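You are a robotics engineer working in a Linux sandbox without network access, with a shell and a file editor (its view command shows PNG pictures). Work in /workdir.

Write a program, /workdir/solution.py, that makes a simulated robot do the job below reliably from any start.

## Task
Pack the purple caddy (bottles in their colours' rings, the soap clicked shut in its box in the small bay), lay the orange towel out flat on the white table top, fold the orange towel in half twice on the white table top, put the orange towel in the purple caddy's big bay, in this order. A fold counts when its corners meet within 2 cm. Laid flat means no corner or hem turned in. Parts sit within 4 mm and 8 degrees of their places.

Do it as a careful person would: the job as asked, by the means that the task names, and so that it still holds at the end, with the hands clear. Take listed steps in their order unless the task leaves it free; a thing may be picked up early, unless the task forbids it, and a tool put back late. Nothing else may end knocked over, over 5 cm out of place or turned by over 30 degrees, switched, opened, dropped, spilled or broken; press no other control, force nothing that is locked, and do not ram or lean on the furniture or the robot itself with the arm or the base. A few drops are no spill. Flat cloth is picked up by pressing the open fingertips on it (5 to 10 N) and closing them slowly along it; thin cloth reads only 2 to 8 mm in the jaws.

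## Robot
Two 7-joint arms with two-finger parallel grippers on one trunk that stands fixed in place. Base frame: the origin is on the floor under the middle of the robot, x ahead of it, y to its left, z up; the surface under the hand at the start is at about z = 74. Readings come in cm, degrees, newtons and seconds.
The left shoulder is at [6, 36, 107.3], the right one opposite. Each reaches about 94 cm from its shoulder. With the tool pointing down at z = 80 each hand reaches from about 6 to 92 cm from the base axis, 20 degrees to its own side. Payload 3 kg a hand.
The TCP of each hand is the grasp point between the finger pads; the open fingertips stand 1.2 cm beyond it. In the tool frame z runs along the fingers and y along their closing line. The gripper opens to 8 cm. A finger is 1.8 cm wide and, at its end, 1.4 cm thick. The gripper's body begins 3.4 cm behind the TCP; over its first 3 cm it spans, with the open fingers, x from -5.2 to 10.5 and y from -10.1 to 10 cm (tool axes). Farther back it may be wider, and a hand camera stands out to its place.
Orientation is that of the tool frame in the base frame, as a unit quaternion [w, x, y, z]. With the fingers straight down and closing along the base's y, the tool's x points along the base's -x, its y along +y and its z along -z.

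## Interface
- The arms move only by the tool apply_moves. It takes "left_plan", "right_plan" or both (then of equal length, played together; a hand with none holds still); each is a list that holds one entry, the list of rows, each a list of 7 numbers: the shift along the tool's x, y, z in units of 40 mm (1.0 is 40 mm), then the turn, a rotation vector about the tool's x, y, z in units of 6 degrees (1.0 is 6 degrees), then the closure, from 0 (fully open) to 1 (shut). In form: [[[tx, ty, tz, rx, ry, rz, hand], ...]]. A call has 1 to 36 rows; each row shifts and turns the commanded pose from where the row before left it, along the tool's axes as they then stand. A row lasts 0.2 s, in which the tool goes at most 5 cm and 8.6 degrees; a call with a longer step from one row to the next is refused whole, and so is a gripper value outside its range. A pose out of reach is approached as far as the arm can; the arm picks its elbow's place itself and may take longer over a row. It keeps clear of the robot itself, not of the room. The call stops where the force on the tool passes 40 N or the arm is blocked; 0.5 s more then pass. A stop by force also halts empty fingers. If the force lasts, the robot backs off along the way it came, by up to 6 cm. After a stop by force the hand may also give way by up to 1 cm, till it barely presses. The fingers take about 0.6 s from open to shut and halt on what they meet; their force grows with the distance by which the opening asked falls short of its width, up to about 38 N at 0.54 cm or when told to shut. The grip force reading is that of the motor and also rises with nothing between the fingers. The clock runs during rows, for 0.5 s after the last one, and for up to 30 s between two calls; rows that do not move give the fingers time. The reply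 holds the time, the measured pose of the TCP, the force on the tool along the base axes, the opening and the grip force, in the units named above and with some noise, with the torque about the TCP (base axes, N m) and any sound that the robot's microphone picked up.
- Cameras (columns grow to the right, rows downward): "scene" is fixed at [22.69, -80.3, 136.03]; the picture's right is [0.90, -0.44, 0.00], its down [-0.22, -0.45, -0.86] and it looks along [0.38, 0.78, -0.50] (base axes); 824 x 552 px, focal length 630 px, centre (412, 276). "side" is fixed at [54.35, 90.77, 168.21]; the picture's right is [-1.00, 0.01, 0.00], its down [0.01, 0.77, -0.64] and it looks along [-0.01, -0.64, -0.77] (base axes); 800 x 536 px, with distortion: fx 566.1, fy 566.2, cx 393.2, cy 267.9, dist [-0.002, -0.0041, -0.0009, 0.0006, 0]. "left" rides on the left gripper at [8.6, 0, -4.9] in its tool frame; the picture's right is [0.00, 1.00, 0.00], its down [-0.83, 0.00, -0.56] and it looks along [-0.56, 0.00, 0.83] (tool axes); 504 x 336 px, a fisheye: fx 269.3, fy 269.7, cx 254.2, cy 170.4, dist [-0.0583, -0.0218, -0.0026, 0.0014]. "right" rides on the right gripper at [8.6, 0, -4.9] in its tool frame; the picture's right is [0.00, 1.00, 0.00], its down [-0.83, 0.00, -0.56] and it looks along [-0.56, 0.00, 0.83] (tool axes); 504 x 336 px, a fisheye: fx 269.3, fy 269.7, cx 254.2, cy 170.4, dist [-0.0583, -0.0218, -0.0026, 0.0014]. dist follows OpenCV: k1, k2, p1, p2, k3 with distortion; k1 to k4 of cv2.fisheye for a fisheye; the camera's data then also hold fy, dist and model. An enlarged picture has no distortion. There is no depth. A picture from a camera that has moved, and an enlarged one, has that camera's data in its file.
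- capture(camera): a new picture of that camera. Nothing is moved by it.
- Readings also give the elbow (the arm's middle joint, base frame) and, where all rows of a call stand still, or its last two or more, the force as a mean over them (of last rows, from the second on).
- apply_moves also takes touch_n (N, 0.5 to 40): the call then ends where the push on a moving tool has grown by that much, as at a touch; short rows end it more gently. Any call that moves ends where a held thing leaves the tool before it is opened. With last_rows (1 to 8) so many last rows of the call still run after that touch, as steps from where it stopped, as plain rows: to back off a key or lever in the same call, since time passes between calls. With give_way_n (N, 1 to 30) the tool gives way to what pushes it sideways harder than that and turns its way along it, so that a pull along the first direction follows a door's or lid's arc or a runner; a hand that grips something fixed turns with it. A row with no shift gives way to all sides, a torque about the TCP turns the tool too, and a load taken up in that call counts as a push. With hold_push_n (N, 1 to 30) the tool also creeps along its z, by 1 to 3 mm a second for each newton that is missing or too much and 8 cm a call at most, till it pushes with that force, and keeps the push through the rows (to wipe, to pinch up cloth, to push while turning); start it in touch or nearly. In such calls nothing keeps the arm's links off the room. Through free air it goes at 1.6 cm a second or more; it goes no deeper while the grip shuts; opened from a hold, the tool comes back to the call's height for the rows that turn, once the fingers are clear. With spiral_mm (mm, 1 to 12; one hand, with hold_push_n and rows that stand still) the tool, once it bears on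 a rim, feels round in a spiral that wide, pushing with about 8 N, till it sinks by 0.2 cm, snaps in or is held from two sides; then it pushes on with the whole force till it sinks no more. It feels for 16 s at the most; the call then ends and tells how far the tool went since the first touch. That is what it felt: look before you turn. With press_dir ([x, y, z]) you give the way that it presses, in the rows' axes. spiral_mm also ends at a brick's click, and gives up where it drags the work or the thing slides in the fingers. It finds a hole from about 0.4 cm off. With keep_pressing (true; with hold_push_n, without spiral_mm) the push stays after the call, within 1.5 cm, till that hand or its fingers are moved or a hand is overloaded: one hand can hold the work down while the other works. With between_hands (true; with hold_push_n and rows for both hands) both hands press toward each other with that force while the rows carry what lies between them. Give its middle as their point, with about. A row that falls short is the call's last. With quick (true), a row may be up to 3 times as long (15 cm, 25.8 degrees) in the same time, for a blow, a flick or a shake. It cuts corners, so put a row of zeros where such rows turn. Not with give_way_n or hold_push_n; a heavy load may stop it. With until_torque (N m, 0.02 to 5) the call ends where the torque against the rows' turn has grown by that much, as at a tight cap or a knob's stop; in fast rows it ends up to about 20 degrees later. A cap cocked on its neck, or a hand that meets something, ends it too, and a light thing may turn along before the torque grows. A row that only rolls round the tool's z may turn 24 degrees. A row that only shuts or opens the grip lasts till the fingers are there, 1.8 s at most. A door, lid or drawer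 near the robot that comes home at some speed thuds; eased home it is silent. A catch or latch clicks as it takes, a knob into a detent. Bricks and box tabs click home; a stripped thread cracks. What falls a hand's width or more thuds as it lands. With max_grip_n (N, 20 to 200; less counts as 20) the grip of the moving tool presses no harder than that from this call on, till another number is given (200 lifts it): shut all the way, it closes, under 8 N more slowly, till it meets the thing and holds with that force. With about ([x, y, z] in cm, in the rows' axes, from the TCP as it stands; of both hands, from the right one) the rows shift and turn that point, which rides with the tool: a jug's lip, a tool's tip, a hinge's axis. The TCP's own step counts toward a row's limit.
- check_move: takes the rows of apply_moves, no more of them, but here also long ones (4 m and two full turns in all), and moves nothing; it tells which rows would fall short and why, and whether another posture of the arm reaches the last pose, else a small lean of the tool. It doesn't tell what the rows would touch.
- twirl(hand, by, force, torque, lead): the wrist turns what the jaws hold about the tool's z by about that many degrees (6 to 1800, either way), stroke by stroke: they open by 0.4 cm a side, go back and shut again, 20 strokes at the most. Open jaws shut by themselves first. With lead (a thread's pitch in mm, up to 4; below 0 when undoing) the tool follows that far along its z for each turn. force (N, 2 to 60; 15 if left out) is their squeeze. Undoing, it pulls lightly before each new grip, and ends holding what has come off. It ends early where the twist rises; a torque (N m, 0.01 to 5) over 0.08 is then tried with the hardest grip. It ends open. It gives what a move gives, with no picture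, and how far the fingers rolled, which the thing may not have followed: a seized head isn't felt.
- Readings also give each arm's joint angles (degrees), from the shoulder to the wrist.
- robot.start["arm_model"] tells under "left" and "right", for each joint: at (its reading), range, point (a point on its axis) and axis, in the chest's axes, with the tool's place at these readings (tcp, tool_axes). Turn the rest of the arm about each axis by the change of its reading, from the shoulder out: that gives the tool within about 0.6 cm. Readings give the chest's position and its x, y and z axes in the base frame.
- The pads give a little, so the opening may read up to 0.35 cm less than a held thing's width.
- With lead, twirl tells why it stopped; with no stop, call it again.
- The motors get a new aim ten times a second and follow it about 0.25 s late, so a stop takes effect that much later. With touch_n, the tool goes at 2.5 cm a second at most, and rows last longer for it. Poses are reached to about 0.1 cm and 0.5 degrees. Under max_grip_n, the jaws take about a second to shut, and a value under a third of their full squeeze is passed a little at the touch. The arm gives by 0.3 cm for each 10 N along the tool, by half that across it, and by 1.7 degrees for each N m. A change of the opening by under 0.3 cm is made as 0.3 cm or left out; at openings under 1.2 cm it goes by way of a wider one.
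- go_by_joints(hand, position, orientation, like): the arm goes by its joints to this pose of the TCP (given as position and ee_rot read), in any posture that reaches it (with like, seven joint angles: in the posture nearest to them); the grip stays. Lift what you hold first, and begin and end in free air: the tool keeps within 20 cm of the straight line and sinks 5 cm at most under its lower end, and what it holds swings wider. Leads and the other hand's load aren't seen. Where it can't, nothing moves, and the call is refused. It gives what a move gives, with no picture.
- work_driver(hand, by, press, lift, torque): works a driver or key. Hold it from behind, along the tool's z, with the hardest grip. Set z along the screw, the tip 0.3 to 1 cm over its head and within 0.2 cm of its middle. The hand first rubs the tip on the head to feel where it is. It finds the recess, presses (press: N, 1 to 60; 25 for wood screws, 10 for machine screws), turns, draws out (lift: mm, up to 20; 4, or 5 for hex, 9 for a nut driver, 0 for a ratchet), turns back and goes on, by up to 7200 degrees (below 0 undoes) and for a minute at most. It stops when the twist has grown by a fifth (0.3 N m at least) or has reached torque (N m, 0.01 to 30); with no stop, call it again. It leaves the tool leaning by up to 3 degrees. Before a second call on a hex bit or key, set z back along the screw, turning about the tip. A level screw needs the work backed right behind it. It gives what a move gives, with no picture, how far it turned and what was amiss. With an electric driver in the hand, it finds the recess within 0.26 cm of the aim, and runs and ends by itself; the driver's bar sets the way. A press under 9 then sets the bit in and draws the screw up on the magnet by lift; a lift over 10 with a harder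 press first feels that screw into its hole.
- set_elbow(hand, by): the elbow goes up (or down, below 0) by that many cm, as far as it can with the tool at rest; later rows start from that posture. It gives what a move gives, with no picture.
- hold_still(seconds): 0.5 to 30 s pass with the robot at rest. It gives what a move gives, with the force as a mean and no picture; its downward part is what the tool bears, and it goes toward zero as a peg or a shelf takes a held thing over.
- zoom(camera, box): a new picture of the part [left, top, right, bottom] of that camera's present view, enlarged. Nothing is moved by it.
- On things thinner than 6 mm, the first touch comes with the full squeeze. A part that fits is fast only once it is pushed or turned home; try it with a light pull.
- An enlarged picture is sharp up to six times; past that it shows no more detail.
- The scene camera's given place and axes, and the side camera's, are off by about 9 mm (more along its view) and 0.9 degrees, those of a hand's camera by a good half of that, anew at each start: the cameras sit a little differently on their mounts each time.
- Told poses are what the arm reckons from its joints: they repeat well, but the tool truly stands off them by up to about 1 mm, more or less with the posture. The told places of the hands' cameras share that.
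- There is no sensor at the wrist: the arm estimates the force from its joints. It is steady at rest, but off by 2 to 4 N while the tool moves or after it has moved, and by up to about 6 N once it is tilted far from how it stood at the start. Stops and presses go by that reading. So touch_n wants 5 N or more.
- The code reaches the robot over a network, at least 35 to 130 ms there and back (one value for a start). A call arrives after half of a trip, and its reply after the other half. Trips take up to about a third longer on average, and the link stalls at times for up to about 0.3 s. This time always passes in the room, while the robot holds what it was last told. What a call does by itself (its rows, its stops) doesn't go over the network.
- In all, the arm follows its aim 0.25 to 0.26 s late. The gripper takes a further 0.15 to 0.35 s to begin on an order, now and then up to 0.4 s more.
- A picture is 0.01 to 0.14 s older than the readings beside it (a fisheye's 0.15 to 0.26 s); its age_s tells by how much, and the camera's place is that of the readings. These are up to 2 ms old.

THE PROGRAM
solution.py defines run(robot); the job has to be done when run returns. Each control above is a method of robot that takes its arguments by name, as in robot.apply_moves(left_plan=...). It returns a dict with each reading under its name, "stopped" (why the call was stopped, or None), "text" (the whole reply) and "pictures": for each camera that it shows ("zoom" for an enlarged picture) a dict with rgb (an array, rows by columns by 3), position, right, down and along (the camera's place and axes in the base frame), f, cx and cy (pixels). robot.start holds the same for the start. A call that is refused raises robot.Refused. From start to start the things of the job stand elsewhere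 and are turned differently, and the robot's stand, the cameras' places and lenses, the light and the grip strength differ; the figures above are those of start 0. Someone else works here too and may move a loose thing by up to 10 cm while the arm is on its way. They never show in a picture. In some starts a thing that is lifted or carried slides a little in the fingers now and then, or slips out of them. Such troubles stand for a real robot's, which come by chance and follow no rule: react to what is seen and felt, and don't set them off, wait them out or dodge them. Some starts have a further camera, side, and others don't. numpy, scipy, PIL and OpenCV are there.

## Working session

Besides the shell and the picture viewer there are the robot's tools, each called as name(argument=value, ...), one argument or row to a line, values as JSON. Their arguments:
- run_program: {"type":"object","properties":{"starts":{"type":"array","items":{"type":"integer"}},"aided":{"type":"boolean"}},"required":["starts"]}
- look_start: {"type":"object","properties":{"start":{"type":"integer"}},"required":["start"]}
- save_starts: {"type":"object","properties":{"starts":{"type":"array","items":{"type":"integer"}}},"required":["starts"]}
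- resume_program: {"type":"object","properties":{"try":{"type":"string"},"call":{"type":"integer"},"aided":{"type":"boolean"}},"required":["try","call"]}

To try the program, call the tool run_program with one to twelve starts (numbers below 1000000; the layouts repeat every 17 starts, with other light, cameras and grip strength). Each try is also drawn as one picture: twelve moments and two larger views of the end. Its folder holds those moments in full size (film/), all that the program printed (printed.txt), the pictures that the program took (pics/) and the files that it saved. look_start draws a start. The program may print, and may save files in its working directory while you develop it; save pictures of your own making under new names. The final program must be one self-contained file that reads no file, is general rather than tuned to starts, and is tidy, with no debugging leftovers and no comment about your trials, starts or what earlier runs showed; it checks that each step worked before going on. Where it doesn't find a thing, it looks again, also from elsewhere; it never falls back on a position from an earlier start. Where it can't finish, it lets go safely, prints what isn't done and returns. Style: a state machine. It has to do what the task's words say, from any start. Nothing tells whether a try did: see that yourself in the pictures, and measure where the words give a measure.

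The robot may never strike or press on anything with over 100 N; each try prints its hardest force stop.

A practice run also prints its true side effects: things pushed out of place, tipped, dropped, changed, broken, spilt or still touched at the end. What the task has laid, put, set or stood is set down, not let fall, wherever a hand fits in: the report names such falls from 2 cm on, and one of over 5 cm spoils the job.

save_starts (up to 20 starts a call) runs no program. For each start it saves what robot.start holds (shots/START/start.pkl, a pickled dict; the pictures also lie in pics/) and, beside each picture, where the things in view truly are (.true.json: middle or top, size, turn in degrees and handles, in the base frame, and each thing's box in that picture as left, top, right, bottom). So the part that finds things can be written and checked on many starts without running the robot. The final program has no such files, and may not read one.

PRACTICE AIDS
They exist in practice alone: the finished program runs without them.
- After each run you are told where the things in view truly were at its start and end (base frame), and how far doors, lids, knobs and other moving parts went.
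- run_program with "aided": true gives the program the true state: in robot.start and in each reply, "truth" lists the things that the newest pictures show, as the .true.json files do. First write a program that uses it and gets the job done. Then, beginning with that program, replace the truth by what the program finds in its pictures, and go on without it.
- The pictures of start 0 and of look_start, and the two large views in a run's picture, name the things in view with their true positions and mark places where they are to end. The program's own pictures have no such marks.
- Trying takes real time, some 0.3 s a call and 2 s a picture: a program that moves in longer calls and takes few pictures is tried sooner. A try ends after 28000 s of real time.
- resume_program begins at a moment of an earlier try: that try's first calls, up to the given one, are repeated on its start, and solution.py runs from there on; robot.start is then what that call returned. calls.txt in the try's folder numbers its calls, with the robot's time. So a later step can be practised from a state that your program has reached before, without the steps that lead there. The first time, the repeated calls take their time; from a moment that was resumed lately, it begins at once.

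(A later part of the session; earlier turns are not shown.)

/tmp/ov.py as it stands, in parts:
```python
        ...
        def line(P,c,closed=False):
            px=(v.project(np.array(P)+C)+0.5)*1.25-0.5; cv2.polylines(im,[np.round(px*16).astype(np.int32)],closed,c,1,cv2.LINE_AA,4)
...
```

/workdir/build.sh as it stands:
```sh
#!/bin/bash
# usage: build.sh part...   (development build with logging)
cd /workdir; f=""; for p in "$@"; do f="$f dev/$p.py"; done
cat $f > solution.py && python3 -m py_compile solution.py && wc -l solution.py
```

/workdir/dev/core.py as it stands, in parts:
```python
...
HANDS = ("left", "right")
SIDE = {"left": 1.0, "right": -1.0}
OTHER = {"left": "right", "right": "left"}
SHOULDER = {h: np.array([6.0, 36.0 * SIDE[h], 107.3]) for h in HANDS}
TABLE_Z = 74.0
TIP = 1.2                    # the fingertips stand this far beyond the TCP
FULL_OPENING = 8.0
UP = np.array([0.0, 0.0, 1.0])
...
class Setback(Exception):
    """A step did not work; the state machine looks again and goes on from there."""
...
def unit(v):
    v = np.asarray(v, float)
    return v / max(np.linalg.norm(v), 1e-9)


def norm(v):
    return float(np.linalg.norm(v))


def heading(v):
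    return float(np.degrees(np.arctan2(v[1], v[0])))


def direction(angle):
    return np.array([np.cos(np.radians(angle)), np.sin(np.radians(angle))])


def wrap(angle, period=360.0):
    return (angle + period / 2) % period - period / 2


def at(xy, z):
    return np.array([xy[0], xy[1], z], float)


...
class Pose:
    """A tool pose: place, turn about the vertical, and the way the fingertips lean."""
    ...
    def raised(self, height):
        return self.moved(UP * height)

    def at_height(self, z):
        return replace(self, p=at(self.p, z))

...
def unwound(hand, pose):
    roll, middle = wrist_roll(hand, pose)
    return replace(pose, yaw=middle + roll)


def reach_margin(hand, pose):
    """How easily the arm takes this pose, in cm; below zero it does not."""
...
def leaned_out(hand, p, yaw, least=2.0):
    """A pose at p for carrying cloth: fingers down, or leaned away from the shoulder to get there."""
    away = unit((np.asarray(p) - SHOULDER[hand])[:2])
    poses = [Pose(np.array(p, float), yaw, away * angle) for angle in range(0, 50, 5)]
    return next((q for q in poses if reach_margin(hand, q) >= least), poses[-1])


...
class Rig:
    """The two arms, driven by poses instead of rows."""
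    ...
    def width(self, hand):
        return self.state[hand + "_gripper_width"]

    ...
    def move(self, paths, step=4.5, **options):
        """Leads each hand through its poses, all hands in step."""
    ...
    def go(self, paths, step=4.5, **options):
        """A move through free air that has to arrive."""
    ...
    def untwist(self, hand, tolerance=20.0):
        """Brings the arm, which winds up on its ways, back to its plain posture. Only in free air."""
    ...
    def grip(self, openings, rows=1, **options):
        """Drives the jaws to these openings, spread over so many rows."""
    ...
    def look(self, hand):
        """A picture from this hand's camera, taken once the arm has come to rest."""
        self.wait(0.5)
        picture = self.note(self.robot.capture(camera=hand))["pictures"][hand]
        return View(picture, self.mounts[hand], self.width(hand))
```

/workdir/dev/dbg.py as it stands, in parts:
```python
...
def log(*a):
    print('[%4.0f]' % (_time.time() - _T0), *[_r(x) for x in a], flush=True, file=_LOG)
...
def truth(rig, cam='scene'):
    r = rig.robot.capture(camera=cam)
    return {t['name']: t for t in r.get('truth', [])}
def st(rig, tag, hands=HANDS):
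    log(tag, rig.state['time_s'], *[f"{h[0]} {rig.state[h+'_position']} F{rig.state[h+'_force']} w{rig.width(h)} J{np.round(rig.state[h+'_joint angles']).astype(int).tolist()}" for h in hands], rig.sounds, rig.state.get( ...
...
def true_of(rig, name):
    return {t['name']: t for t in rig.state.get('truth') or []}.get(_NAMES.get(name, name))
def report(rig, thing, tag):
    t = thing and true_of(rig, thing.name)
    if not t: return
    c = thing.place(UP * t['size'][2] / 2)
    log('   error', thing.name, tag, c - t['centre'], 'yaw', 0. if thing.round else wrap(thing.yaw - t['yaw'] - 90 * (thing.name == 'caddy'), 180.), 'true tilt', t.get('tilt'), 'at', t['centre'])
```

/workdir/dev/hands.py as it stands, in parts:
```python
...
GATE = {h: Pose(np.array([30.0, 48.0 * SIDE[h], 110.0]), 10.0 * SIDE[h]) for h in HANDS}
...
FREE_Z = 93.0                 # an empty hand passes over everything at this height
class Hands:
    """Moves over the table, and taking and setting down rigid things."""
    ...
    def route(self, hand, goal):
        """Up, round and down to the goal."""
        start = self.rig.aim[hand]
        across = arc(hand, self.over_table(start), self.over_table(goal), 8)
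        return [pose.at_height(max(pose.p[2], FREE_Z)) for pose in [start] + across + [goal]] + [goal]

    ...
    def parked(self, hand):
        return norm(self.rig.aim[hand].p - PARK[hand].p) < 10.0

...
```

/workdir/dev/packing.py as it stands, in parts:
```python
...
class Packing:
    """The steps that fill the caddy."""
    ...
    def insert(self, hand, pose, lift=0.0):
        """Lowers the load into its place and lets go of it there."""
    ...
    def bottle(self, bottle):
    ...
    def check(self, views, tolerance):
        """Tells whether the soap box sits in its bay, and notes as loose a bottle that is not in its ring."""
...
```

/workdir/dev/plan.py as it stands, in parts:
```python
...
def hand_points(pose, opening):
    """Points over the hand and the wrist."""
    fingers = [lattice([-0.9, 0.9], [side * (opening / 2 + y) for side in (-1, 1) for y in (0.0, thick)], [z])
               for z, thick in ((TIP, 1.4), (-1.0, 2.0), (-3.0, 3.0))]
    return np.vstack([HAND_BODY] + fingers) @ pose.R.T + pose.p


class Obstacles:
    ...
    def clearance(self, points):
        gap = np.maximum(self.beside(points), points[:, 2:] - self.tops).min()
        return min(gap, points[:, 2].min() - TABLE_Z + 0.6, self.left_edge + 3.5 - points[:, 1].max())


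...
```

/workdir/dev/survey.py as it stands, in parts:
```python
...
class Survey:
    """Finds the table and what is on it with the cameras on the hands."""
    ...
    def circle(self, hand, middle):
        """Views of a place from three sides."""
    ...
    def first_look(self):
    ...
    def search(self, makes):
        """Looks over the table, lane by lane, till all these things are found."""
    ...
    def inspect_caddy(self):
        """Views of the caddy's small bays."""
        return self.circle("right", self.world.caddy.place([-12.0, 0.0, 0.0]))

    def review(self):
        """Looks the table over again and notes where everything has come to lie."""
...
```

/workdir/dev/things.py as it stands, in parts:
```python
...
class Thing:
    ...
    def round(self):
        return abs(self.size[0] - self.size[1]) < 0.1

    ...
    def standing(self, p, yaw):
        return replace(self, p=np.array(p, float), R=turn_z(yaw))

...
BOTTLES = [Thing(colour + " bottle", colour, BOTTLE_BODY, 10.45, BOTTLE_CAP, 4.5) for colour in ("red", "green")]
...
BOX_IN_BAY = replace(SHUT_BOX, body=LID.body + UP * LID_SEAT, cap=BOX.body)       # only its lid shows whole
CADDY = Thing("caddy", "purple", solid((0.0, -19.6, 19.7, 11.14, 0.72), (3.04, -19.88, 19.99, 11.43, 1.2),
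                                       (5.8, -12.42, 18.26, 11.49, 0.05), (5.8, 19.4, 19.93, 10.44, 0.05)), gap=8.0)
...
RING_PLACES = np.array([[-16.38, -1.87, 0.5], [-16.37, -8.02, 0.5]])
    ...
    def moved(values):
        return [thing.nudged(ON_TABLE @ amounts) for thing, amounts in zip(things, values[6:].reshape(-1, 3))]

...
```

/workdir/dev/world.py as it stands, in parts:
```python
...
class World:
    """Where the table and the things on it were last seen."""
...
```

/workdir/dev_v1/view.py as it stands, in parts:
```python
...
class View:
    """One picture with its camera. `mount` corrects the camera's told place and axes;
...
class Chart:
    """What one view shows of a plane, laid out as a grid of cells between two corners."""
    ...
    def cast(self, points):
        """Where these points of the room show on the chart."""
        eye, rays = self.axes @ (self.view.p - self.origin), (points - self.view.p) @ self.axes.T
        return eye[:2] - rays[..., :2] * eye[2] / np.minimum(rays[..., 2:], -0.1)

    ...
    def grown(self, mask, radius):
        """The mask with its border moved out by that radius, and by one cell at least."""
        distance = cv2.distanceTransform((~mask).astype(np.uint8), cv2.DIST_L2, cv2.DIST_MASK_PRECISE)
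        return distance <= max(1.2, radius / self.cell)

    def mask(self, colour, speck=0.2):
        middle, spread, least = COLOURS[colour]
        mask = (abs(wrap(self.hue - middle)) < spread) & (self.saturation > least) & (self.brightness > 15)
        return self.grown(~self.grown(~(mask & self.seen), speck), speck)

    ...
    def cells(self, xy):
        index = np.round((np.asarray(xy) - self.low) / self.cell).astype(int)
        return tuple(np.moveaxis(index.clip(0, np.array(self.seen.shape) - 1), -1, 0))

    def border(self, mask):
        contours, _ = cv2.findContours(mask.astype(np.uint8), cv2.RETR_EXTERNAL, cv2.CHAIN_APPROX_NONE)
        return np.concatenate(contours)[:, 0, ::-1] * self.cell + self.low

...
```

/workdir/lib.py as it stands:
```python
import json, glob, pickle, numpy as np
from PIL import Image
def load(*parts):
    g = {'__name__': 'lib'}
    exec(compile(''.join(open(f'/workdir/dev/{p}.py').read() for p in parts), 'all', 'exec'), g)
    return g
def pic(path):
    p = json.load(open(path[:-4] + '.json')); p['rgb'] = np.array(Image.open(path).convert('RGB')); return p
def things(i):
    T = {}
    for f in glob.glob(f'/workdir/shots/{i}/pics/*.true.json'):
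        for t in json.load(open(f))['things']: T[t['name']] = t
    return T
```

View /tmp/m.png

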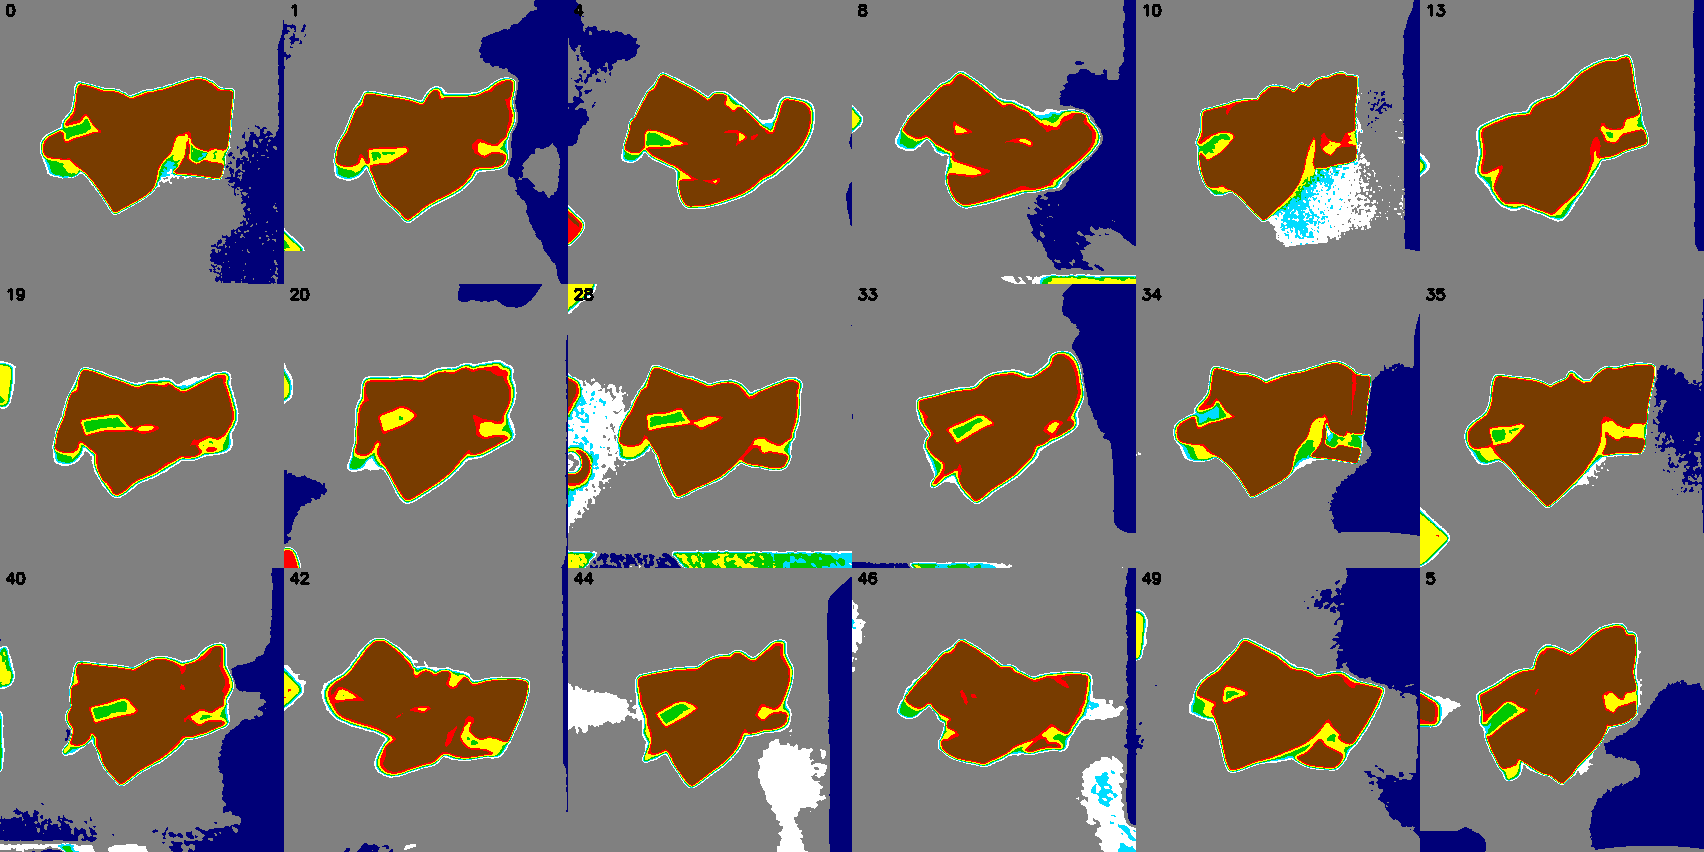

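```bash
cd /workdir && cat > dev/cloth.py <<'E'


# ------------------------------------------------------------ seeing cloth

TOWEL_LENGTH, TOWEL_WIDTH = 45.0, 27.3
CLOTH_Z = TABLE_Z + 0.4


@dataclass(frozen=True, eq=False)
class Tip:
    """A point of the towel's outline. `fill` is the cloth's share of a circle round it: a quarter at a flat corner."""
    p: np.ndarray
    inward: np.ndarray
    fill: float


@dataclass(frozen=True, eq=False)
class Sheet:
    """Cloth that lies as a rectangle, or nearly. Its corners go round from near right by far right to near left."""
    corners: np.ndarray

    @property
    def centre(self):
        return self.corners.mean(axis=0)

    @property
    def ahead(self):
        return unit(self.corners[1] + self.corners[2] - 2.0 * self.centre)

    @property
    def left(self):
        return direction(heading(self.ahead) + 90.0)

    @property
    def sides(self):
        """The lengths of the right, far, left and near side."""
        return np.linalg.norm(np.roll(self.corners, -1, axis=0) - self.corners, axis=1)

    def near(self, hand):
        return self.corners[3 if hand == "left" else 0]

    def far(self, hand):
        return self.corners[2 if hand == "left" else 1]


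class Cloth:
    """The towel as one view shows it from above, taken to lie at height z."""

    def __init__(self, view, low, high, z=CLOTH_Z):
        self.chart = chart = Chart(view, low - 3.0, high + 3.0, 0.2, UP * z)
        parts = chart.parts(chart.mask("orange", 0.3), 5.0, 15.0)
        if not parts:
            raise Setback("the towel is not to be seen")
        on_table = ((chart.xy > low + 0.5) & (chart.xy < high - 0.5)).all(axis=2)
        both = parts[0] | self.cream(parts[0], on_table & chart.seen)
        self.mask = ndimage.binary_fill_holes(~chart.grown(~chart.grown(both, 0.7), 0.7))
        self.border = chart.border(self.mask)
        self.area = self.mask.sum() * chart.cell ** 2
        self.whole = not (chart.grown(self.mask, 1.0) & ~chart.seen).any()

    def cream(self, orange, table):
        """The stripes beside the orange: they are a little warmer in colour than the table near them."""
        chart = self.chart
        red, _, blue = cv2.split(cv2.GaussianBlur(chart.rgb, (0, 0), 0.2 / chart.cell))
        warmth = (red - blue) / (red + blue + 1.0)
        beside = chart.grown(orange, 2.5)
        bare = (table & ~beside & (chart.saturation < 0.18)).astype(np.float32)
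        total, weight = (cv2.GaussianBlur(image, (0, 0), 2.0 / chart.cell) for image in (warmth * bare, bare))
        cream = table & beside & ~orange & (warmth - total / (weight + 1e-4) > 0.033)
        return chart.grown(~chart.grown(~cream, 0.45), 0.45)

    def tips(self):
        """The points that stick out, the sharpest first."""
        chart, found = self.chart, []
        disc = chart.disc(4.0).astype(np.float32)
        fills = cv2.filter2D((self.mask | ~chart.seen).astype(np.float32), -1, disc / disc.sum())[chart.cells(self.border)]
        inside = chart.xy[self.mask]
        for k in np.argsort(fills):
            p = self.border[k]
            if fills[k] < 0.41 and all(norm(p - tip.p) > 5.0 for tip in found):
                near = inside[np.linalg.norm(inside - p, axis=1) < 5.0]
                found.append(Tip(p, unit(near.mean(axis=0) - p), float(fills[k])))
        return found

    def corner(self, guess, outwards, reach=7.0):
        """Where the two hems meet that face these ways near the guess; None if they don't both show."""
        points = self.border[~self.chart.grown(~self.chart.seen, 0.6)[self.chart.cells(self.border)]]
        offsets = (points - guess) @ np.transpose(outwards)
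        hems = [offsets[(offsets[:, 1 - k] > -reach) & (offsets[:, 1 - k] < -1.5) & (offsets[:, k] > offsets[:, 1 - k])
                        & (offsets[:, k] < reach), k] for k in (0, 1)]
        if min(len(hem) for hem in hems) < 8:
            return None
        return guess + np.array([np.median(hem) + self.chart.cell / 2 for hem in hems]) @ outwards

    def sheet(self):
        """The four-cornered shape round the towel."""
        *_, angle = cv2.minAreaRect(self.border.astype(np.float32))
        axes = np.array([direction(wrap(angle, 90.0) + quarter) for quarter in (0.0, 90.0)])
        corners = []
        for signs in ((-1, -1), (1, -1), (1, 1), (-1, 1)):
            outwards = axes * np.array(signs)[:, None]
            corner = (self.border @ outwards.T).max(axis=0) @ outwards
            for _ in range(2):
                found = self.corner(corner, outwards)
                corner = corner if found is None else found
            corners.append(corner)
        return Sheet(np.array(corners))

    def gap(self, point):
        """How far this point is from the towel's outline."""
        return float(np.linalg.norm(self.border - point, axis=1).min())
E
cat > dev/towel.py <<'E'


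# ----------------------------------------------------------- handling cloth

PINCH_OPENING = 6.5
PINCH_DEPTH = 4.0             # how far in from a tip the fingers take it
TOUCH_Z = CLOTH_Z + TIP       # the TCP's height with the fingertips on one layer
HOVER_Z = 89.0
HANG_Z = 110.0                # the towel hangs free from two hands at this height


class Fingers:
    """Looking at the towel, pinching it and letting go of it."""

    def __init__(self, rig, world, hands):
        self.rig, self.world, self.hands = rig, world, hands
        self.holding = ()

    @property
    def site(self):
        """Where the middle of the spread towel's near hem is to lie."""
        world = self.world
        return np.array([max(world.low[0] + 4.0, 41.0), (world.caddy.points[:, 1].max() + world.high[1]) / 2 + 1.5])

    def lookout(self, hand):
        x, y = self.site + [TOWEL_WIDTH / 2 - 1.0, 17.0 * SIDE[hand]]
        return Pose(np.array([x, y, 116.0]), 0.0, np.array([-24.0, 0.0]))

    def travel(self, goals):
        """Brings the hands to these poses together."""
        rig, hands = self.rig, self.hands
        for hand in goals:
            if hands.parked(hand):
                rig.go({hand: GATE[hand]})
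        rig.go({hand: hands.route(hand, goal) for hand, goal in goals.items()})

    def overview(self):
        """The towel as each hand sees it from above the site."""
        rig, world = self.rig, self.world
        self.travel({hand: self.lookout(hand) for hand in HANDS})
        for hand in HANDS:
            rig.untwist(hand)
        seen = {hand: Cloth(rig.look(hand), world.low, world.high) for hand in HANDS}
        show(rig, seen.values(), 'overview')  # DBG
        return seen

    def close_look(self, hand, z=CLOTH_Z):
        cloth = Cloth(self.rig.look(hand), self.world.low, self.world.high, z)
        show(self.rig, [cloth], 'close')  # DBG
        return cloth

    def pose_at(self, hand, xy, yaw):
        """The pose for a pinch there, leaned about the closing line where the reach needs it; None if there is none."""
        obstacles = self.world.obstacles()
        for angle in (0.0, 10.0, -10.0, 20.0, -20.0, 30.0, -30.0):
            pose = unwound(hand, Pose(at(xy, TOUCH_Z), yaw, angle * direction(yaw)))
            if (min(reach_margin(hand, pose), reach_margin(hand, pose.at_height(FREE_Z))) > 0.7
                    and obstacles.clearance(hand_points(pose, PINCH_OPENING)) > 0.3 - abs(angle) / 100.0):
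                return pose
        return None

    def pinch(self, poses, opening=PINCH_OPENING):
        """Presses the open fingertips on the cloth and shuts them slowly along it."""
        rig = self.rig
        rig.opening.update({hand: opening for hand in poses})
        rig.go({hand: pose.raised(4.0) for hand, pose in poses.items()})
        for hand, pose in poses.items():
            rig.move({hand: pose.raised(-0.3)}, 0.35, touch_n=7.0)
        rig.move({hand: rig.aim[hand].raised(-0.25) for hand in poses})
        st(rig, 'pressed', poses)  # DBG
        self.holding = tuple(poses)
        rig.grip({hand: 0.0 for hand in poses}, 7)
        st(rig, 'pinched', poses)  # DBG
        self.check_hold()

    def check_hold(self):
        for hand in self.holding:
            if self.rig.width(hand) < 0.12:
                raise Setback(f"the {hand} hand has no hold of the towel")

    def release(self):
        """Sets the fingertips down, opens them along the cloth and draws them up."""
        rig = self.rig
        for hand in self.holding:
            rig.move({hand: rig.aim[hand].at_height(TOUCH_Z - 0.3)}, 0.35, touch_n=6.0)
        st(rig, 'set down', self.holding)  # DBG
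        rig.grip({hand: PINCH_OPENING for hand in self.holding}, 4)
        rig.go({hand: [rig.aim[hand].raised(3.0), rig.aim[hand].at_height(HOVER_Z)] for hand in self.holding}, 2.0)
        rig.opening.update({hand: FULL_OPENING for hand in HANDS})
        self.holding = ()

    def let_go(self):
        """Lowers the towel on the table from wherever it is held and lets go of it."""
        if self.holding:
            self.rig.go({hand: Pose(at(self.rig.aim[hand].p, TOUCH_Z + 5.0), self.rig.aim[hand].yaw, self.rig.aim[hand].lean)
                         for hand in self.holding}, 3.0)
            self.release()


class Spreading:
    """Lays the towel out: takes two of its tips, stretches it between them and draws it on to the table."""

    def __init__(self, rig, world, fingers):
        self.rig, self.world, self.fingers = rig, world, fingers
        self.held = []                # where the tips lie that were held last

    def pose_for(self, hand, tip):
        return self.fingers.pose_at(hand, tip.p + PINCH_DEPTH * tip.inward, heading(tip.inward))

    def best_pair(self, cloth):
        """The two tips that are most like the ends of a long hem. Those that hung free last time are true corners."""
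        tips = cloth.tips()
        takes = {hand: [tip for tip in tips if self.pose_for(hand, tip)] for hand in HANDS}

        def merit(pair):
            doubt = sum(25.0 * max(tip.fill - 0.27, 0.0) + 3.0 * any(norm(tip.p - p) < 8.0 for p in self.held) for tip in pair)
            return -abs(norm(pair[0].p - pair[1].p) - (TOWEL_LENGTH - 1.0)) - doubt
        pairs = [(a, b) for a in takes["left"] for b in takes["right"]
                 if norm(a.p + PINCH_DEPTH * a.inward - b.p - PINCH_DEPTH * b.inward) > 16.0 and a.p[1] - b.p[1] > 10.0]
        log('   tips', [(tip.p, tip.fill, ''.join(h[0] for h in HANDS if tip in takes[h])) for tip in tips])  # DBG
        return dict(zip(HANDS, max(pairs, key=merit))) if pairs else None

    def take(self, tips):
        fingers = self.fingers
        fingers.travel({hand: self.pose_for(hand, tip).at_height(HOVER_Z) for hand, tip in tips.items()})
        poses = {}
        for hand, tip in tips.items():
            near = [other for other in fingers.close_look(hand).tips() if norm(other.p - tip.p) < 4.0]
            poses[hand] = near and self.pose_for(hand, near[0])
            if not poses[hand]:
                raise Setback("the towel is not where it was")
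        fingers.pinch(poses)

    def between(self, x, z, gap):
        """Both hands over the site, facing each other."""
        y = self.fingers.site[1]
        return {hand: leaned_out(hand, [x, y + SIDE[hand] * gap / 2, z], -90.0 * SIDE[hand], 1.0) for hand in HANDS}

    def gap(self):
        return norm(self.rig.aim["left"].p - self.rig.aim["right"].p)

    def stretch_and_lay(self):
        rig, fingers = self.rig, self.fingers
        near, gap = fingers.site[0], max(self.gap() - 5.0, 22.0)
        rig.go({hand: rig.aim[hand].raised(8.0).moved(1.5 * unit(rig.aim[OTHER[hand]].p - rig.aim[hand].p)) for hand in HANDS}, 2.0)
        rig.go(self.between(near - 3.0, HANG_Z, gap), 3.0)
        fingers.check_hold()
        rig.move(self.between(near - 3.0, HANG_Z, 48.0), 0.5, touch_n=6.0)
        st(rig, f'stretched {self.gap():.1f}')  # DBG
        gap = self.gap() - 1.0
        end = near + TOWEL_WIDTH - 3.0
        stations = [self.between(x, z, gap) for x, z in ((near - 5.0, TABLE_Z + 28.0), (near + 2.0, TABLE_Z + 23.0),
                                                         (end - 4.0, TOUCH_Z + 3.0), (end, TOUCH_Z + 1.5))]
        rig.go({hand: [station[hand] for station in stations] for hand in HANDS}, 2.0)
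        fingers.check_hold()
        self.held = [rig.aim[hand].p[:2] for hand in HANDS]
        fingers.release()
E
cat >> dev/dbg.py <<'E'
_SHOWN = [0]
def show(rig, cloths, tag):
    t = true_of(rig, 'orange towel')
    ims = []
    for c in cloths:
        ch = c.chart
        im = (ch.rgb * 1.1).clip(0, 255).astype(np.uint8) // np.where(ch.seen, 1, 2).astype(np.uint8)[..., None]
        im = np.ascontiguousarray(im)
        cv2.drawContours(im, cv2.findContours(c.mask.astype(np.uint8), cv2.RETR_LIST, 1)[0], -1, (0, 0, 0), 1)
        px = lambda xy: tuple(int(v) for v in ((np.asarray(xy) - ch.low) / ch.cell)[::-1])
        for tip in c.tips(): cv2.line(im, px(tip.p), px(tip.p + 4 * tip.inward), (0, 0, 255), 2)
        for k, p in enumerate(t['own_corners'] if t else []):
            cv2.circle(im, px(ch.cast(np.array([p], float))[0]), 5, [(255, 0, 0), (0, 200, 0), (0, 160, 255), (255, 0, 255)][k], 2)
        ims.append(im[::-1, ::-1])
    _SHOWN[0] += 1
    cv2.imwrite('t%02d_%s.png' % (_SHOWN[0], tag), np.hstack(ims)[..., ::-1])
    if tag != 'close':
        c = list(cloths)[0]; s = c.sheet()
        log('  cloth', _SHOWN[0], tag, 'share', [c.area / TOWEL_LENGTH / TOWEL_WIDTH for c in cloths], 'sides', s.sides, 'gaps', [c.gap(p) for p in s.corners],
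            'TRUE', t and (t.get('lies_open'), t['top_z'], t['own_corners']))
E
cat > dev/x_run.py <<'E'

def pack(rig, world, hands, survey):
    packing = Packing(rig, world, hands)
    survey.first_look()
    def box():
        for tol in (0.28, 0.35, 0.45):
            packing.box()
            if packing.check(survey.inspect_caddy(), tol): return
        raise Setback('box off')
    steps = [lambda: packing.bottle(BOTTLES[0]), lambda: packing.bottle(BOTTLES[1]), packing.soap, packing.lid, packing.click, box]
    fails, recover = 0, False
    while steps and fails < 6:
        try:
            if recover:
                for h in HANDS: hands.let_go(h)
                survey.review(); recover = False
                for t in [world.caddy] + list(world.loose.values()): report(rig, t, 'review')
            steps[0](); steps.pop(0)
        except Setback as e:
            fails += 1; recover = True
            st(rig, 'SETBACK ' + str(e), [h for h in HANDS if not hands.parked(h)])
            log('    truth', {k[:9]: (v.get('centre'), v.get('tilt')) for k, v in truth(rig).items() if 'tilt' in v})
    log('PACKED' if not steps else 'PACKING FAILED', fails)
    return not steps

def run(robot):
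    rig, world = Rig(robot), World()
    hands = Hands(rig, world); survey = Survey(rig, world, hands)
    if not pack(rig, world, hands, survey):
        print('PACKING FAILED'); return
    _pickle.dump((rig.mounts, world.low, world.high, world.caddy.p, world.caddy.yaw, world.rings), open('world.pkl', 'wb'))
    world.towel = []
    fingers = Fingers(rig, world, hands); spreading = Spreading(rig, world, fingers)
    for k in range(5):
        try:
            fingers.let_go()
            seen = fingers.overview()
            cloth = max(seen.values(), key=lambda c: (c.whole, -norm(c.chart.view.p[:2] - c.border.mean(axis=0))))
            if k == 4 or cloth.area > 0.97 * TOWEL_LENGTH * TOWEL_WIDTH: break
            pair = spreading.best_pair(cloth)
            if pair is None: log('NO PAIR'); break
            log('   pair', [t.p for t in pair.values()])
            spreading.take(pair)
            spreading.stretch_and_lay()
        except Setback as e:
            st(rig, 'SETBACK ' + str(e))
    print('end', k)
E
./build.sh core view things plan world hands survey packing cloth towel dbg x_run
cat > /tmp/t9.py <<'E'
import sys,re,glob,os,json,time; sys.path.insert(0,'/workdir')
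from lib import *
g=load('core','view','things','plan','world','hands','survey','packing','cloth','towel','dbg'); globals().update(g)
LAY=[(58,-20),(58,-40),(53,-35),(73,-45),(58,-40),(58,-40),(68,-30),(63,-25),(63,-35),(58,-25),(48,-50),(53,-35),(63,-35),(58,-40),(53,-30),(48,-40),(53,-35)]
os.chdir('/tmp'); g['_LOG']=sys.stdout
for i in range(17):
    d=[d for d in sorted(glob.glob('/workdir/runs/03[5-8]_start*')) if int(d.split('start')[1])==i][-1]; L=open(d+'/log.txt').read()
    W=World(); C=np.array(LAY[i]); W.caddy=CADDY.standing([*C,74],0.); W.rings=dict(red=RING_PLACES[0],green=RING_PLACES[1])
    W.packed={b.name:b for b in BOTTLES+[BOX_IN_BAY]}; W.low=C+[-24.5,-13.5]; W.high=C+[45,78.5]
    cs=[]
    for f in sorted(glob.glob(d+'/pics/0[01]*_[lr]*.png'))[2:]:
        h='left' if 'left' in f else 'right'
        m=np.array(eval(re.search(r'mount %s (\[.*?\])'%h,L).group(1)))
        try: cs.append(Cloth(View(pic(f),m,8.0),W.low,W.high))
        except Setback: pass
    c=max(cs,key=lambda c:(c.whole,-norm(c.chart.view.p[:2]-c.border.mean(0))))
    F=Fingers(None,W,None); S=Spreading(None,W,F); g['log']=lambda *a: None
    t=time.time(); p=S.best_pair(c); T=np.array(things(i)['orange towel']['own_corners'])[:,:2]
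    print(i,[round(reach_margin(h,F.lookout(h)),1) for h in HANDS],[np.round(q.lean).tolist() for q in S.between(F.site[0]+24,77,36).values()], p and [(np.round(t.p-C,1).tolist(),round(t.fill,2),round(float(np.linalg.norm(T-t.p,axis=1).min()),1),np.round(S.pose_for(h,t).lean).tolist()) for h,t in p.items()],round(time.time()-t,2))
E
python3 /tmp/t9.py
```

```text
1865 solution.py
0 [np.float64(12.8), np.float64(-0.1)] [[0.0, 0.0], [0.0, 0.0]] [([0.3, 44.5], 0.33, 1.0, [0.0, -0.0]), ([12.7, 18.3], 0.26, 0.2, [7.0, -7.0])] 0.04
1 [np.float64(12.2), np.float64(8.9)] [[0.0, -0.0], [0.0, 0.0]] [([-3.7, 43.5], 0.27, 0.4, [0.0, -0.0]), ([9.9, 18.9], 0.23, 0.4, [9.0, -5.0])] 0.03
2 [np.float64(12.8), np.float64(7.0)] [[0.0, -0.0], [0.0, 0.0]] [([-1.1, 47.3], 0.26, 0.4, [0.0, -0.0]), ([11.1, 23.3], 0.28, 0.4, [-0.0, 0.0])] 0.03
3 [np.float64(1.4), np.float64(0.7)] [[0.0, -0.0], [0.0, 0.0]] [([0.1, 45.9], 0.37, 2.7, [9.0, -5.0]), ([4.5, 21.1], 0.37, 9.6, [0.0, 0.0])] 0.04
4 [np.float64(12.2), np.float64(8.9)] [[0.0, -0.0], [0.0, 0.0]] [([0.3, 49.1], 0.21, 0.1, [0.0, -0.0]), ([8.5, 25.7], 0.29, 1.1, [-0.0, -0.0])] 0.03
5 [np.float64(12.2), np.float64(8.9)] [[0.0, -0.0], [0.0, 0.0]] [([-7.1, 39.7], 0.12, 0.6, [0.0, -0.0]), ([13.7, 21.1], 0.3, 1.5, [-0.0, 0.0])] 0.03
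6 [np.float64(7.6), np.float64(-0.2)] [[0.0, -0.0], [0.0, 0.0]] [([-11.7, 41.7], 0.16, 0.5, [0.0, -0.0]), ([3.3, 19.3], 0.22, 0.5, [9.0, -4.0])] 0.03
7 [np.float64(11.9), np.float64(1.4)] [[0.0, 0.0], [0.0, 0.0]] [([0.3, 44.1], 0.17, 0.5, [0.0, -0.0]), ([6.9, 18.5], 0.22, 1.7, [9.0, -5.0])] 0.03
8 [np.float64(11.6), np.float64(5.9)] [[0.0, -0.0], [0.0, 0.0]] [([-3.7, 46.7], 0.3, 2.4, [0.0, -0.0]), ([-1.5, 17.7], 0.27, 0.2, [-6.0, 8.0])] 0.02
9 [np.float64(13.2), np.float64(2.5)] [[0.0, 0.0], [0.0, 0.0]] [([-1.3, 45.5], 0.15, 0.7, [0.0, -0.0]), ([15.3, 23.9], 0.23, 0.4, [-0.0, 0.0])] 0.02
10 [np.float64(9.8), np.float64(11.6)] [[0.0, -0.0], [0.0, 0.0]] [([-4.3, 39.3], 0.36, 0.6, [0.0, -0.0]), ([12.7, 18.9], 0.27, 0.6, [7.0, -7.0])] 0.03
11 [np.float64(12.8), np.float64(7.0)] [[0.0, -0.0], [0.0, 0.0]] [([-10.9, 46.9], 0.26, 0.5, [0.0, -0.0]), ([-0.1, 22.1], 0.26, 0.4, [-0.0, 0.0])] 0.02
12 [np.float64(11.6), np.float64(5.9)] [[0.0, -0.0], [0.0, 0.0]] [([-3.5, 44.7], 0.2, 0.2, [0.0, -0.0]), ([1.7, 17.7], 0.26, 0.4, [14.0, -14.0])] 0.03
13 [np.float64(12.2), np.float64(8.9)] [[0.0, -0.0], [0.0, 0.0]] [([-8.9, 38.7], 0.34, 0.5, [0.0, -0.0]), ([12.7, 22.1], 0.27, 0.4, [-0.0, 0.0])] 0.02
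14 [np.float64(13.2), np.float64(4.9)] [[0.0, -0.0], [0.0, 0.0]] [([0.7, 45.9], 0.17, 0.7, [0.0, -0.0]), ([17.3, 24.5], 0.22, 0.8, [-0.0, 0.0])] 0.02
15 [np.float64(12.2), np.float64(8.9)] [[0.0, -0.0], [0.0, 0.0]] [([-1.3, 46.7], 0.35, 1.7, [0.0, -0.0]), ([1.7, 18.1], 0.28, 0.6, [-5.0, 9.0])] 0.02
16 [np.float64(12.8), np.float64(7.0)] [[0.0, -0.0], [0.0, 0.0]] [([-13.9, 38.1], 0.16, 0.6, [0.0, -0.0]), ([0.5, 16.7], 0.4, 5.7, [0.0, -10.0])] 0.03
```

```bash
cd /workdir && python3 - <<'E'
p='dev/towel.py'; s=open(p).read()
s=s.replace('''        x, y = self.site + [TOWEL_WIDTH / 2 - 1.0, 17.0 * SIDE[hand]]
        return Pose(np.array([x, y, 116.0]), 0.0, np.array([-24.0, 0.0]))
''','''        pose = Pose(at(self.site + [TOWEL_WIDTH / 2 - 1.0, 18.0 * SIDE[hand]], 116.0), 0.0, np.array([-24.0, 0.0]))
        return pose.moved(unit(at(SHOULDER[hand] - pose.p, 0.0)) * max(3.0 - reach_margin(hand, pose), 0.0))
''')
open(p,'w').write(s)
E
./build.sh core view things plan world hands survey packing cloth towel dbg x_run
```

```text
1865 solution.py
```

run_program(
  starts=[0,1,3,6,8,10,15,16],
  aided=true,
)

```text
start 0: the program ran to its end; ended at 391 s after 198 calls; force stops 2, the hardest at 40 N; side effects: none; picture: runs/039_start0/film.png
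truly, at the start (base frame, cm): soap box middle [48.9, 44.8, 75.8], turned 101.0 degrees; soap bar middle [59.1, 49.7, 75.7], turned 12.0 degrees; shampoo bottle middle [39.5, 53.9, 79.5], turned -143.0 degrees; rinse bottle middle [40.2, 32.2, 79.5], turned 154.0 degrees; soap box lid middle [60.2, 36.6, 75.3], turned 179.0 degrees; orange towel middle [62.9, 10.8, 76.5], its own corners [[58.4, 23.5, 75.6], [63.6, 11.7, 74.3], [70.8, -1.9, 74.3], [59.1, 18.1, 79.2]], 24% lying open; white table top top [68.5, 12.5, 74.0], turned -90.0 degrees; purple caddy's big bay top [61.4, -20.0, 74.5], turned -90.0 degrees; bath caddy middle [58.0, -20.0, 76.9], turned -90.0 degrees
truly, at the end (base frame, cm): soap box middle [41.7, -13.7, 76.3], turned 90.0 degrees; soap bar middle [41.8, -13.6, 77.4], turned -90.0 degrees; shampoo bottle middle [41.6, -21.8, 80.0], turned 46.0 degrees; rinse bottle middle [41.6, -28.0, 80.0], turned 97.0 degrees; soap box lid middle [41.7, -13.7, 78.9], turned 90.0 degrees; orange towel middle [40.7, 38.3, 76.7], its own corners [[37.5, 46.4, 75.8], [34.8, 45.8, 74.4], [51.8, 30.3, 74.9], [40.0, 48.2, 74.3]], 23% lying open; white table top top [68.5, 12.5, 74.0], turned -90.0 degrees; purple caddy's big bay top [61.4, -20.0, 74.5], turned -90.0 degrees; floor fan vanes middle [68.8, 81.9, 99.0], turned to 0.0 degrees (shut 0.0, open 180.0)
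truly, parts that move: floor fan vanes turns from 0 (shut) to 180 (open) degrees: 0 at the start, 0 to 0 on the way, 0 at the end
end 2

start 1: the program ran to its end; ended at 585 s after 283 calls; force stops 0; side effects: none; picture: runs/039_start1/film.png
truly, at the start (base frame, cm): soap box middle [63.3, 25.2, 75.8], turned 122.0 degrees; soap bar middle [78.8, 27.1, 75.7], turned 25.0 degrees; shampoo bottle middle [42.2, 25.0, 79.5], turned 119.0 degrees; rinse bottle middle [53.7, 26.7, 79.5], turned -72.0 degrees; soap box lid middle [44.3, 13.5, 75.3], turned 47.0 degrees; orange towel middle [59.1, -8.5, 76.2], its own corners [[54.5, 3.9, 74.4], [60.7, -8.2, 74.3], [68.2, -21.4, 74.4], [54.5, -0.7, 77.3]], 26% lying open; white table top top [68.5, -7.5, 74.0], turned -90.0 degrees; purple caddy's big bay top [61.4, -40.0, 74.5], turned -90.0 degrees; bath caddy middle [58.0, -40.0, 76.9], turned -90.0 degrees; floor fan vanes middle [68.8, 61.9, 99.0], turned to 0.0 degrees (shut 0.0, open 180.0)
truly, at the end (base frame, cm): soap box middle [41.6, -34.0, 76.3], turned 90.0 degrees; soap bar middle [41.5, -33.7, 77.4], turned -89.0 degrees; shampoo bottle middle [41.6, -41.9, 80.0], turned 34.0 degrees; rinse bottle middle [41.5, -48.1, 80.0], turned -99.0 degrees; soap box lid middle [41.6, -34.0, 78.9], turned 90.0 degrees; orange towel middle [62.3, 2.5, 75.3], its own corners [[66.4, 28.7, 75.1], [49.7, 11.7, 74.6], [68.1, -17.7, 74.3], [61.2, -14.6, 76.8]], 39% lying open; white table top top [68.5, -7.5, 74.0], turned -90.0 degrees; purple caddy's big bay top [61.4, -40.0, 74.5], turned -90.0 degrees; floor fan vanes middle [68.8, 61.9, 99.0], turned to 0.0 degrees (shut 0.0, open 180.0)
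truly, parts that move: floor fan vanes turns from 0 (shut) to 180 (open) degrees: 0 at the start, 0 to 0 on the way, 0 at the end
end 4

start 3: the program ran to its end; ended at 530 s after 270 calls; force stops 1, the hardest at 40 N; side effects: none; picture: runs/039_start3/film.png
truly, at the start (base frame, cm): soap box middle [73.4, 23.1, 75.8], turned -35.0 degrees; soap bar middle [58.6, 8.7, 75.7], turned -72.0 degrees; shampoo bottle middle [54.7, 26.7, 79.5], turned -95.0 degrees; rinse bottle middle [56.0, 16.6, 79.5], turned 175.0 degrees; soap box lid middle [85.7, 10.8, 75.3], turned 31.0 degrees; orange towel middle [78.3, -13.0, 76.5], its own corners [[72.3, -1.7, 76.2], [79.3, -12.3, 74.3], [87.0, -24.9, 74.3], [73.7, -5.2, 78.3]], 23% lying open; purple caddy's big bay top [76.4, -45.0, 74.5], turned -90.0 degrees; bath caddy middle [73.0, -45.0, 76.9], turned -90.0 degrees
truly, at the end (base frame, cm): soap box middle [56.5, -38.9, 76.3], turned 90.0 degrees; soap bar middle [56.4, -39.1, 77.4], turned 90.0 degrees; shampoo bottle middle [56.5, -46.8, 80.0], turned -160.0 degrees; rinse bottle middle [56.6, -53.0, 80.0], turned 113.0 degrees; soap box lid middle [56.5, -38.9, 78.9], turned 90.0 degrees; orange towel middle [76.2, 3.0, 76.1], its own corners [[83.7, 18.0, 75.7], [68.8, 7.1, 74.3], [78.2, -6.6, 74.3], [76.5, 13.3, 79.0]], 28% lying open; white table top top [83.5, -12.5, 74.0], turned -90.0 degrees; purple caddy's big bay top [76.4, -45.0, 74.5], turned -90.0 degrees
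truly, parts that move: floor fan vanes turns from 0 (shut) to 180 (open) degrees: 0 at the start, 0 to 0 on the way, 0 at the end
end 4

start 6: the program ran to its end; ended at 542 s after 285 calls; force stops 0; side effects: none; picture: runs/039_start6/film.png
truly, at the start (base frame, cm): soap box middle [67.6, 23.7, 75.8], turned -76.0 degrees; soap bar middle [82.2, 33.5, 75.7], turned -1.0 degrees; shampoo bottle middle [75.3, 25.9, 79.5], turned 147.0 degrees; rinse bottle middle [52.7, 39.6, 79.5], turned -130.0 degrees; soap box lid middle [58.0, 23.7, 75.3], turned -180.0 degrees; orange towel middle [62.5, 0.9, 76.4], its own corners [[56.3, 12.2, 75.8], [63.2, 1.4, 74.3], [71.8, -10.8, 74.4], [57.4, 8.7, 78.6]], 24% lying open; white table top top [78.5, 2.5, 74.0], turned -90.0 degrees; purple caddy's big bay top [71.4, -30.0, 74.5], turned -90.0 degrees; bath caddy middle [68.0, -30.0, 76.9], turned -90.0 degrees
truly, at the end (base frame, cm): soap box middle [51.6, -23.7, 76.3], turned -89.0 degrees; soap bar middle [51.6, -23.8, 77.4], turned -89.0 degrees; shampoo bottle middle [51.6, -31.7, 80.0], turned 135.0 degrees; rinse bottle middle [51.7, -38.2, 80.0], turned 157.0 degrees; soap box lid middle [51.6, -23.7, 78.9], turned 91.0 degrees; orange towel middle [71.0, 18.3, 76.0], its own corners [[70.4, 32.9, 74.3], [67.1, 16.8, 76.3], [65.1, 10.6, 74.3], [72.2, 29.4, 77.6]], 27% lying open; white table top top [78.5, 2.5, 74.0], turned -90.0 degrees; purple caddy's big bay top [71.4, -30.0, 74.5], turned -90.0 degrees; floor fan vanes middle [78.8, 71.9, 99.0], turned to 0.0 degrees (shut 0.0, open 180.0)
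truly, parts that move: floor fan vanes turns from 0 (shut) to 180 (open) degrees: 0 at the start, 0 to 0 on the way, 0 at the end
end 4

start 8: the program ran to its end; ended at 504 s after 254 calls; force stops 0; side effects: bc towel is still touched; picture: runs/039_start8/film.png
truly, at the start (base frame, cm): soap box middle [47.4, 31.8, 75.8], turned -178.0 degrees; soap bar middle [65.4, 31.4, 75.7], turned 62.0 degrees; shampoo bottle middle [41.7, 23.7, 79.5], turned -35.0 degrees; rinse bottle middle [74.3, 21.0, 79.5], turned -52.0 degrees; soap box lid middle [59.6, 20.2, 75.3], turned 133.0 degrees; orange towel middle [57.5, -3.5, 76.6], its own corners [[57.6, 10.0, 74.8], [58.8, -2.9, 74.3], [61.7, -17.4, 74.5], [50.7, -0.8, 74.3]], 23% lying open; white table top top [73.5, -2.5, 74.0], turned -90.0 degrees; purple caddy's big bay top [66.4, -35.0, 74.5], turned -90.0 degrees; bath caddy middle [63.0, -35.0, 76.9], turned -90.0 degrees; floor fan vanes middle [73.8, 66.9, 99.0], turned to 0.0 degrees (shut 0.0, open 180.0)
truly, at the end (base frame, cm): soap box middle [46.7, -28.7, 76.3], turned 91.0 degrees; soap bar middle [46.6, -28.7, 77.4], turned 91.0 degrees; shampoo bottle middle [46.7, -36.8, 80.0], turned -93.0 degrees; rinse bottle middle [46.7, -43.2, 80.0], turned -130.0 degrees; soap box lid middle [46.7, -28.7, 78.9], turned 90.0 degrees; orange towel middle [63.0, 11.8, 75.5], its own corners [[66.5, 37.4, 81.9], [65.0, 25.6, 74.7], [70.0, -13.7, 76.2], [47.3, -0.5, 74.3]], 52% lying open; white table top top [73.5, -2.5, 74.0], turned -90.0 degrees; purple caddy's big bay top [66.4, -35.0, 74.5], turned -90.0 degrees; bath caddy middle [63.0, -35.0, 76.9], turned -90.0 degrees; floor fan vanes middle [73.8, 66.9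, 99.0], turned to 0.0 degrees (shut 0.0, open 180.0)
truly, parts that move: floor fan vanes turns from 0 (shut) to 180 (open) degrees: 0 at the start, 0 to 0 on the way, 0 at the end
end 4

start 10: the program ran to its end; ended at 595 s after 296 calls; force stops 0; side effects: none; picture: runs/039_start10/film.png
truly, at the start (base frame, cm): soap box middle [36.3, 16.4, 75.8], turned 89.0 degrees; soap bar middle [48.9, 10.4, 75.7], turned -120.0 degrees; shampoo bottle middle [27.6, 19.6, 79.5], turned 165.0 degrees; rinse bottle middle [61.0, 9.2, 79.5], turned -73.0 degrees; soap box lid middle [33.1, 4.7, 75.3], turned -167.0 degrees; orange towel middle [50.8, -20.5, 76.6], its own corners [[43.9, -11.3, 74.8], [51.8, -19.5, 74.3], [60.9, -31.7, 74.3], [45.8, -13.0, 78.8]], 22% lying open; white table top top [58.5, -17.5, 74.0], turned -90.0 degrees; purple caddy's big bay top [51.4, -50.0, 74.5], turned -90.0 degrees; bath caddy middle [48.0, -50.0, 76.9], turned -90.0 degrees; floor fan vanes middle [58.8, 51.9, 99.0], turned to 0.0 degrees (shut 0.0, open 180.0)
truly, at the end (base frame, cm): soap box middle [31.6, -44.2, 76.3], turned -91.0 degrees; soap bar middle [31.5, -44.3, 77.4], turned 92.0 degrees; shampoo bottle middle [31.7, -51.7, 80.0], turned 156.0 degrees; rinse bottle middle [31.4, -58.0, 80.0], turned -163.0 degrees; soap box lid middle [31.6, -44.2, 79.0], turned 89.0 degrees; orange towel middle [65.1, -2.2, 76.1], its own corners [[64.8, 11.7, 77.9], [58.4, -5.5, 76.3], [60.8, -7.7, 74.3], [63.9, 10.0, 77.1]], 25% lying open; white table top top [58.5, -17.5, 74.0], turned -90.0 degrees; purple caddy's big bay top [51.4, -50.0, 74.5], turned -90.0 degrees; floor fan vanes middle [58.8, 51.9, 99.0], turned to 0.0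 degrees (shut 0.0, open 180.0)
truly, parts that move: floor fan vanes turns from 0 (shut) to 180 (open) degrees: 0 at the start, 0 to 0 on the way, 0 at the end
end 4

start 15: the program ran to its end; ended at 547 s after 271 calls; force stops 1, the hardest at 40 N; side effects: none; picture: runs/039_start15/film.png
truly, at the start (base frame, cm): soap box middle [51.3, 28.7, 75.8], turned -12.0 degrees; soap bar middle [67.0, 23.4, 75.7], turned 162.0 degrees; shampoo bottle middle [27.6, 28.4, 79.5], turned 68.0 degrees; rinse bottle middle [29.6, 18.4, 79.5], turned -133.0 degrees; soap box lid middle [57.6, 16.2, 75.3], turned -97.0 degrees; orange towel middle [46.7, -7.3, 76.3], its own corners [[46.5, 5.0, 75.7], [47.6, -6.4, 74.3], [49.7, -22.5, 75.0], [46.2, 2.1, 77.8]], 25% lying open; white table top top [58.5, -7.5, 74.0], turned -90.0 degrees; purple caddy's big bay top [51.4, -40.0, 74.5], turned -90.0 degrees; floor fan vanes middle [58.8, 61.8, 99.0], turned to 0.0 degrees (shut 0.0, open 180.0); bath caddy middle [48.0, -40.0, 76.9], turned -90.0 degrees
truly, at the end (base frame, cm): soap box middle [31.8, -33.7, 76.3], turned 90.0 degrees; soap bar middle [31.8, -34.1, 77.4], turned -89.0 degrees; shampoo bottle middle [31.7, -41.7, 80.0], turned 84.0 degrees; rinse bottle middle [31.8, -48.0, 80.0], turned -150.0 degrees; soap box lid middle [31.8, -33.7, 78.9], turned 90.0 degrees; orange towel middle [60.4, 6.4, 74.7], its own corners [[44.8, 18.7, 74.3], [67.4, 32.4, 74.7], [47.5, -4.7, 74.8], [64.9, -20.4, 76.3]], 58% lying open; white table top top [58.5, -7.5, 74.0], turned -90.0 degrees; purple caddy's big bay top [51.5, -39.9, 74.5], turned -90.0 degrees; floor fan vanes middle [58.8, 61.8, 99.0], turned to 0.0 degrees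 (shut 0.0, open 180.0)
truly, parts that move: floor fan vanes turns from 0 (shut) to 180 (open) degrees: 0 at the start, 0 to 0 on the way, 0 at the end
end 4

start 16: the program ran to its end; ended at 519 s after 266 calls; force stops 0; side effects: none; picture: runs/039_start16/film.png
truly, at the start (base frame, cm): soap box middle [52.9, 22.0, 75.8], turned 5.0 degrees; soap bar middle [67.2, 22.0, 75.7], turned 78.0 degrees; shampoo bottle middle [33.8, 31.6, 79.5], turned 27.0 degrees; rinse bottle middle [70.8, 32.1, 79.5], turned 55.0 degrees; soap box lid middle [41.2, 21.2, 75.3], turned -60.0 degrees; orange towel middle [47.7, -5.3, 76.5], its own corners [[39.4, 3.6, 75.8], [48.6, -4.2, 74.3], [58.6, -15.8, 74.3], [42.7, 1.5, 79.5]], 22% lying open; white table top top [63.5, -2.5, 74.0], turned -90.0 degrees; purple caddy's big bay top [56.4, -35.0, 74.5], turned -90.0 degrees; bath caddy middle [53.0, -35.0, 76.9], turned -90.0 degrees; floor fan vanes middle [63.8, 66.9, 99.0], turned to 0.0 degrees (shut 0.0, open 180.0)
truly, at the end (base frame, cm): soap box middle [36.8, -29.0, 76.3], turned 90.0 degrees; soap bar middle [36.7, -29.2, 77.4], turned -90.0 degrees; shampoo bottle middle [36.6, -37.0, 80.0], turned 10.0 degrees; rinse bottle middle [36.5, -43.1, 80.0], turned -67.0 degrees; soap box lid middle [36.8, -29.0, 78.9], turned 90.0 degrees; orange towel middle [63.4, 12.3, 75.6], its own corners [[59.4, 26.7, 74.3], [48.4, 15.8, 74.3], [56.6, -3.5, 74.3], [63.9, 19.6, 74.3]], 35% lying open; white table top top [63.5, -2.5, 74.0], turned -90.0 degrees; purple caddy's big bay top [56.4, -35.1, 74.5], turned -90.0 degrees; floor fan vanes middle [63.8, 66.9, 99.0], turned to 0.0 degrees (shut 0.0, open 180.0)
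truly, parts that move: floor fan vanes turns from 0 (shut) to 180 (open) degrees: 0 at the start, 0 to 0 on the way, 0 at the end
end 4
```

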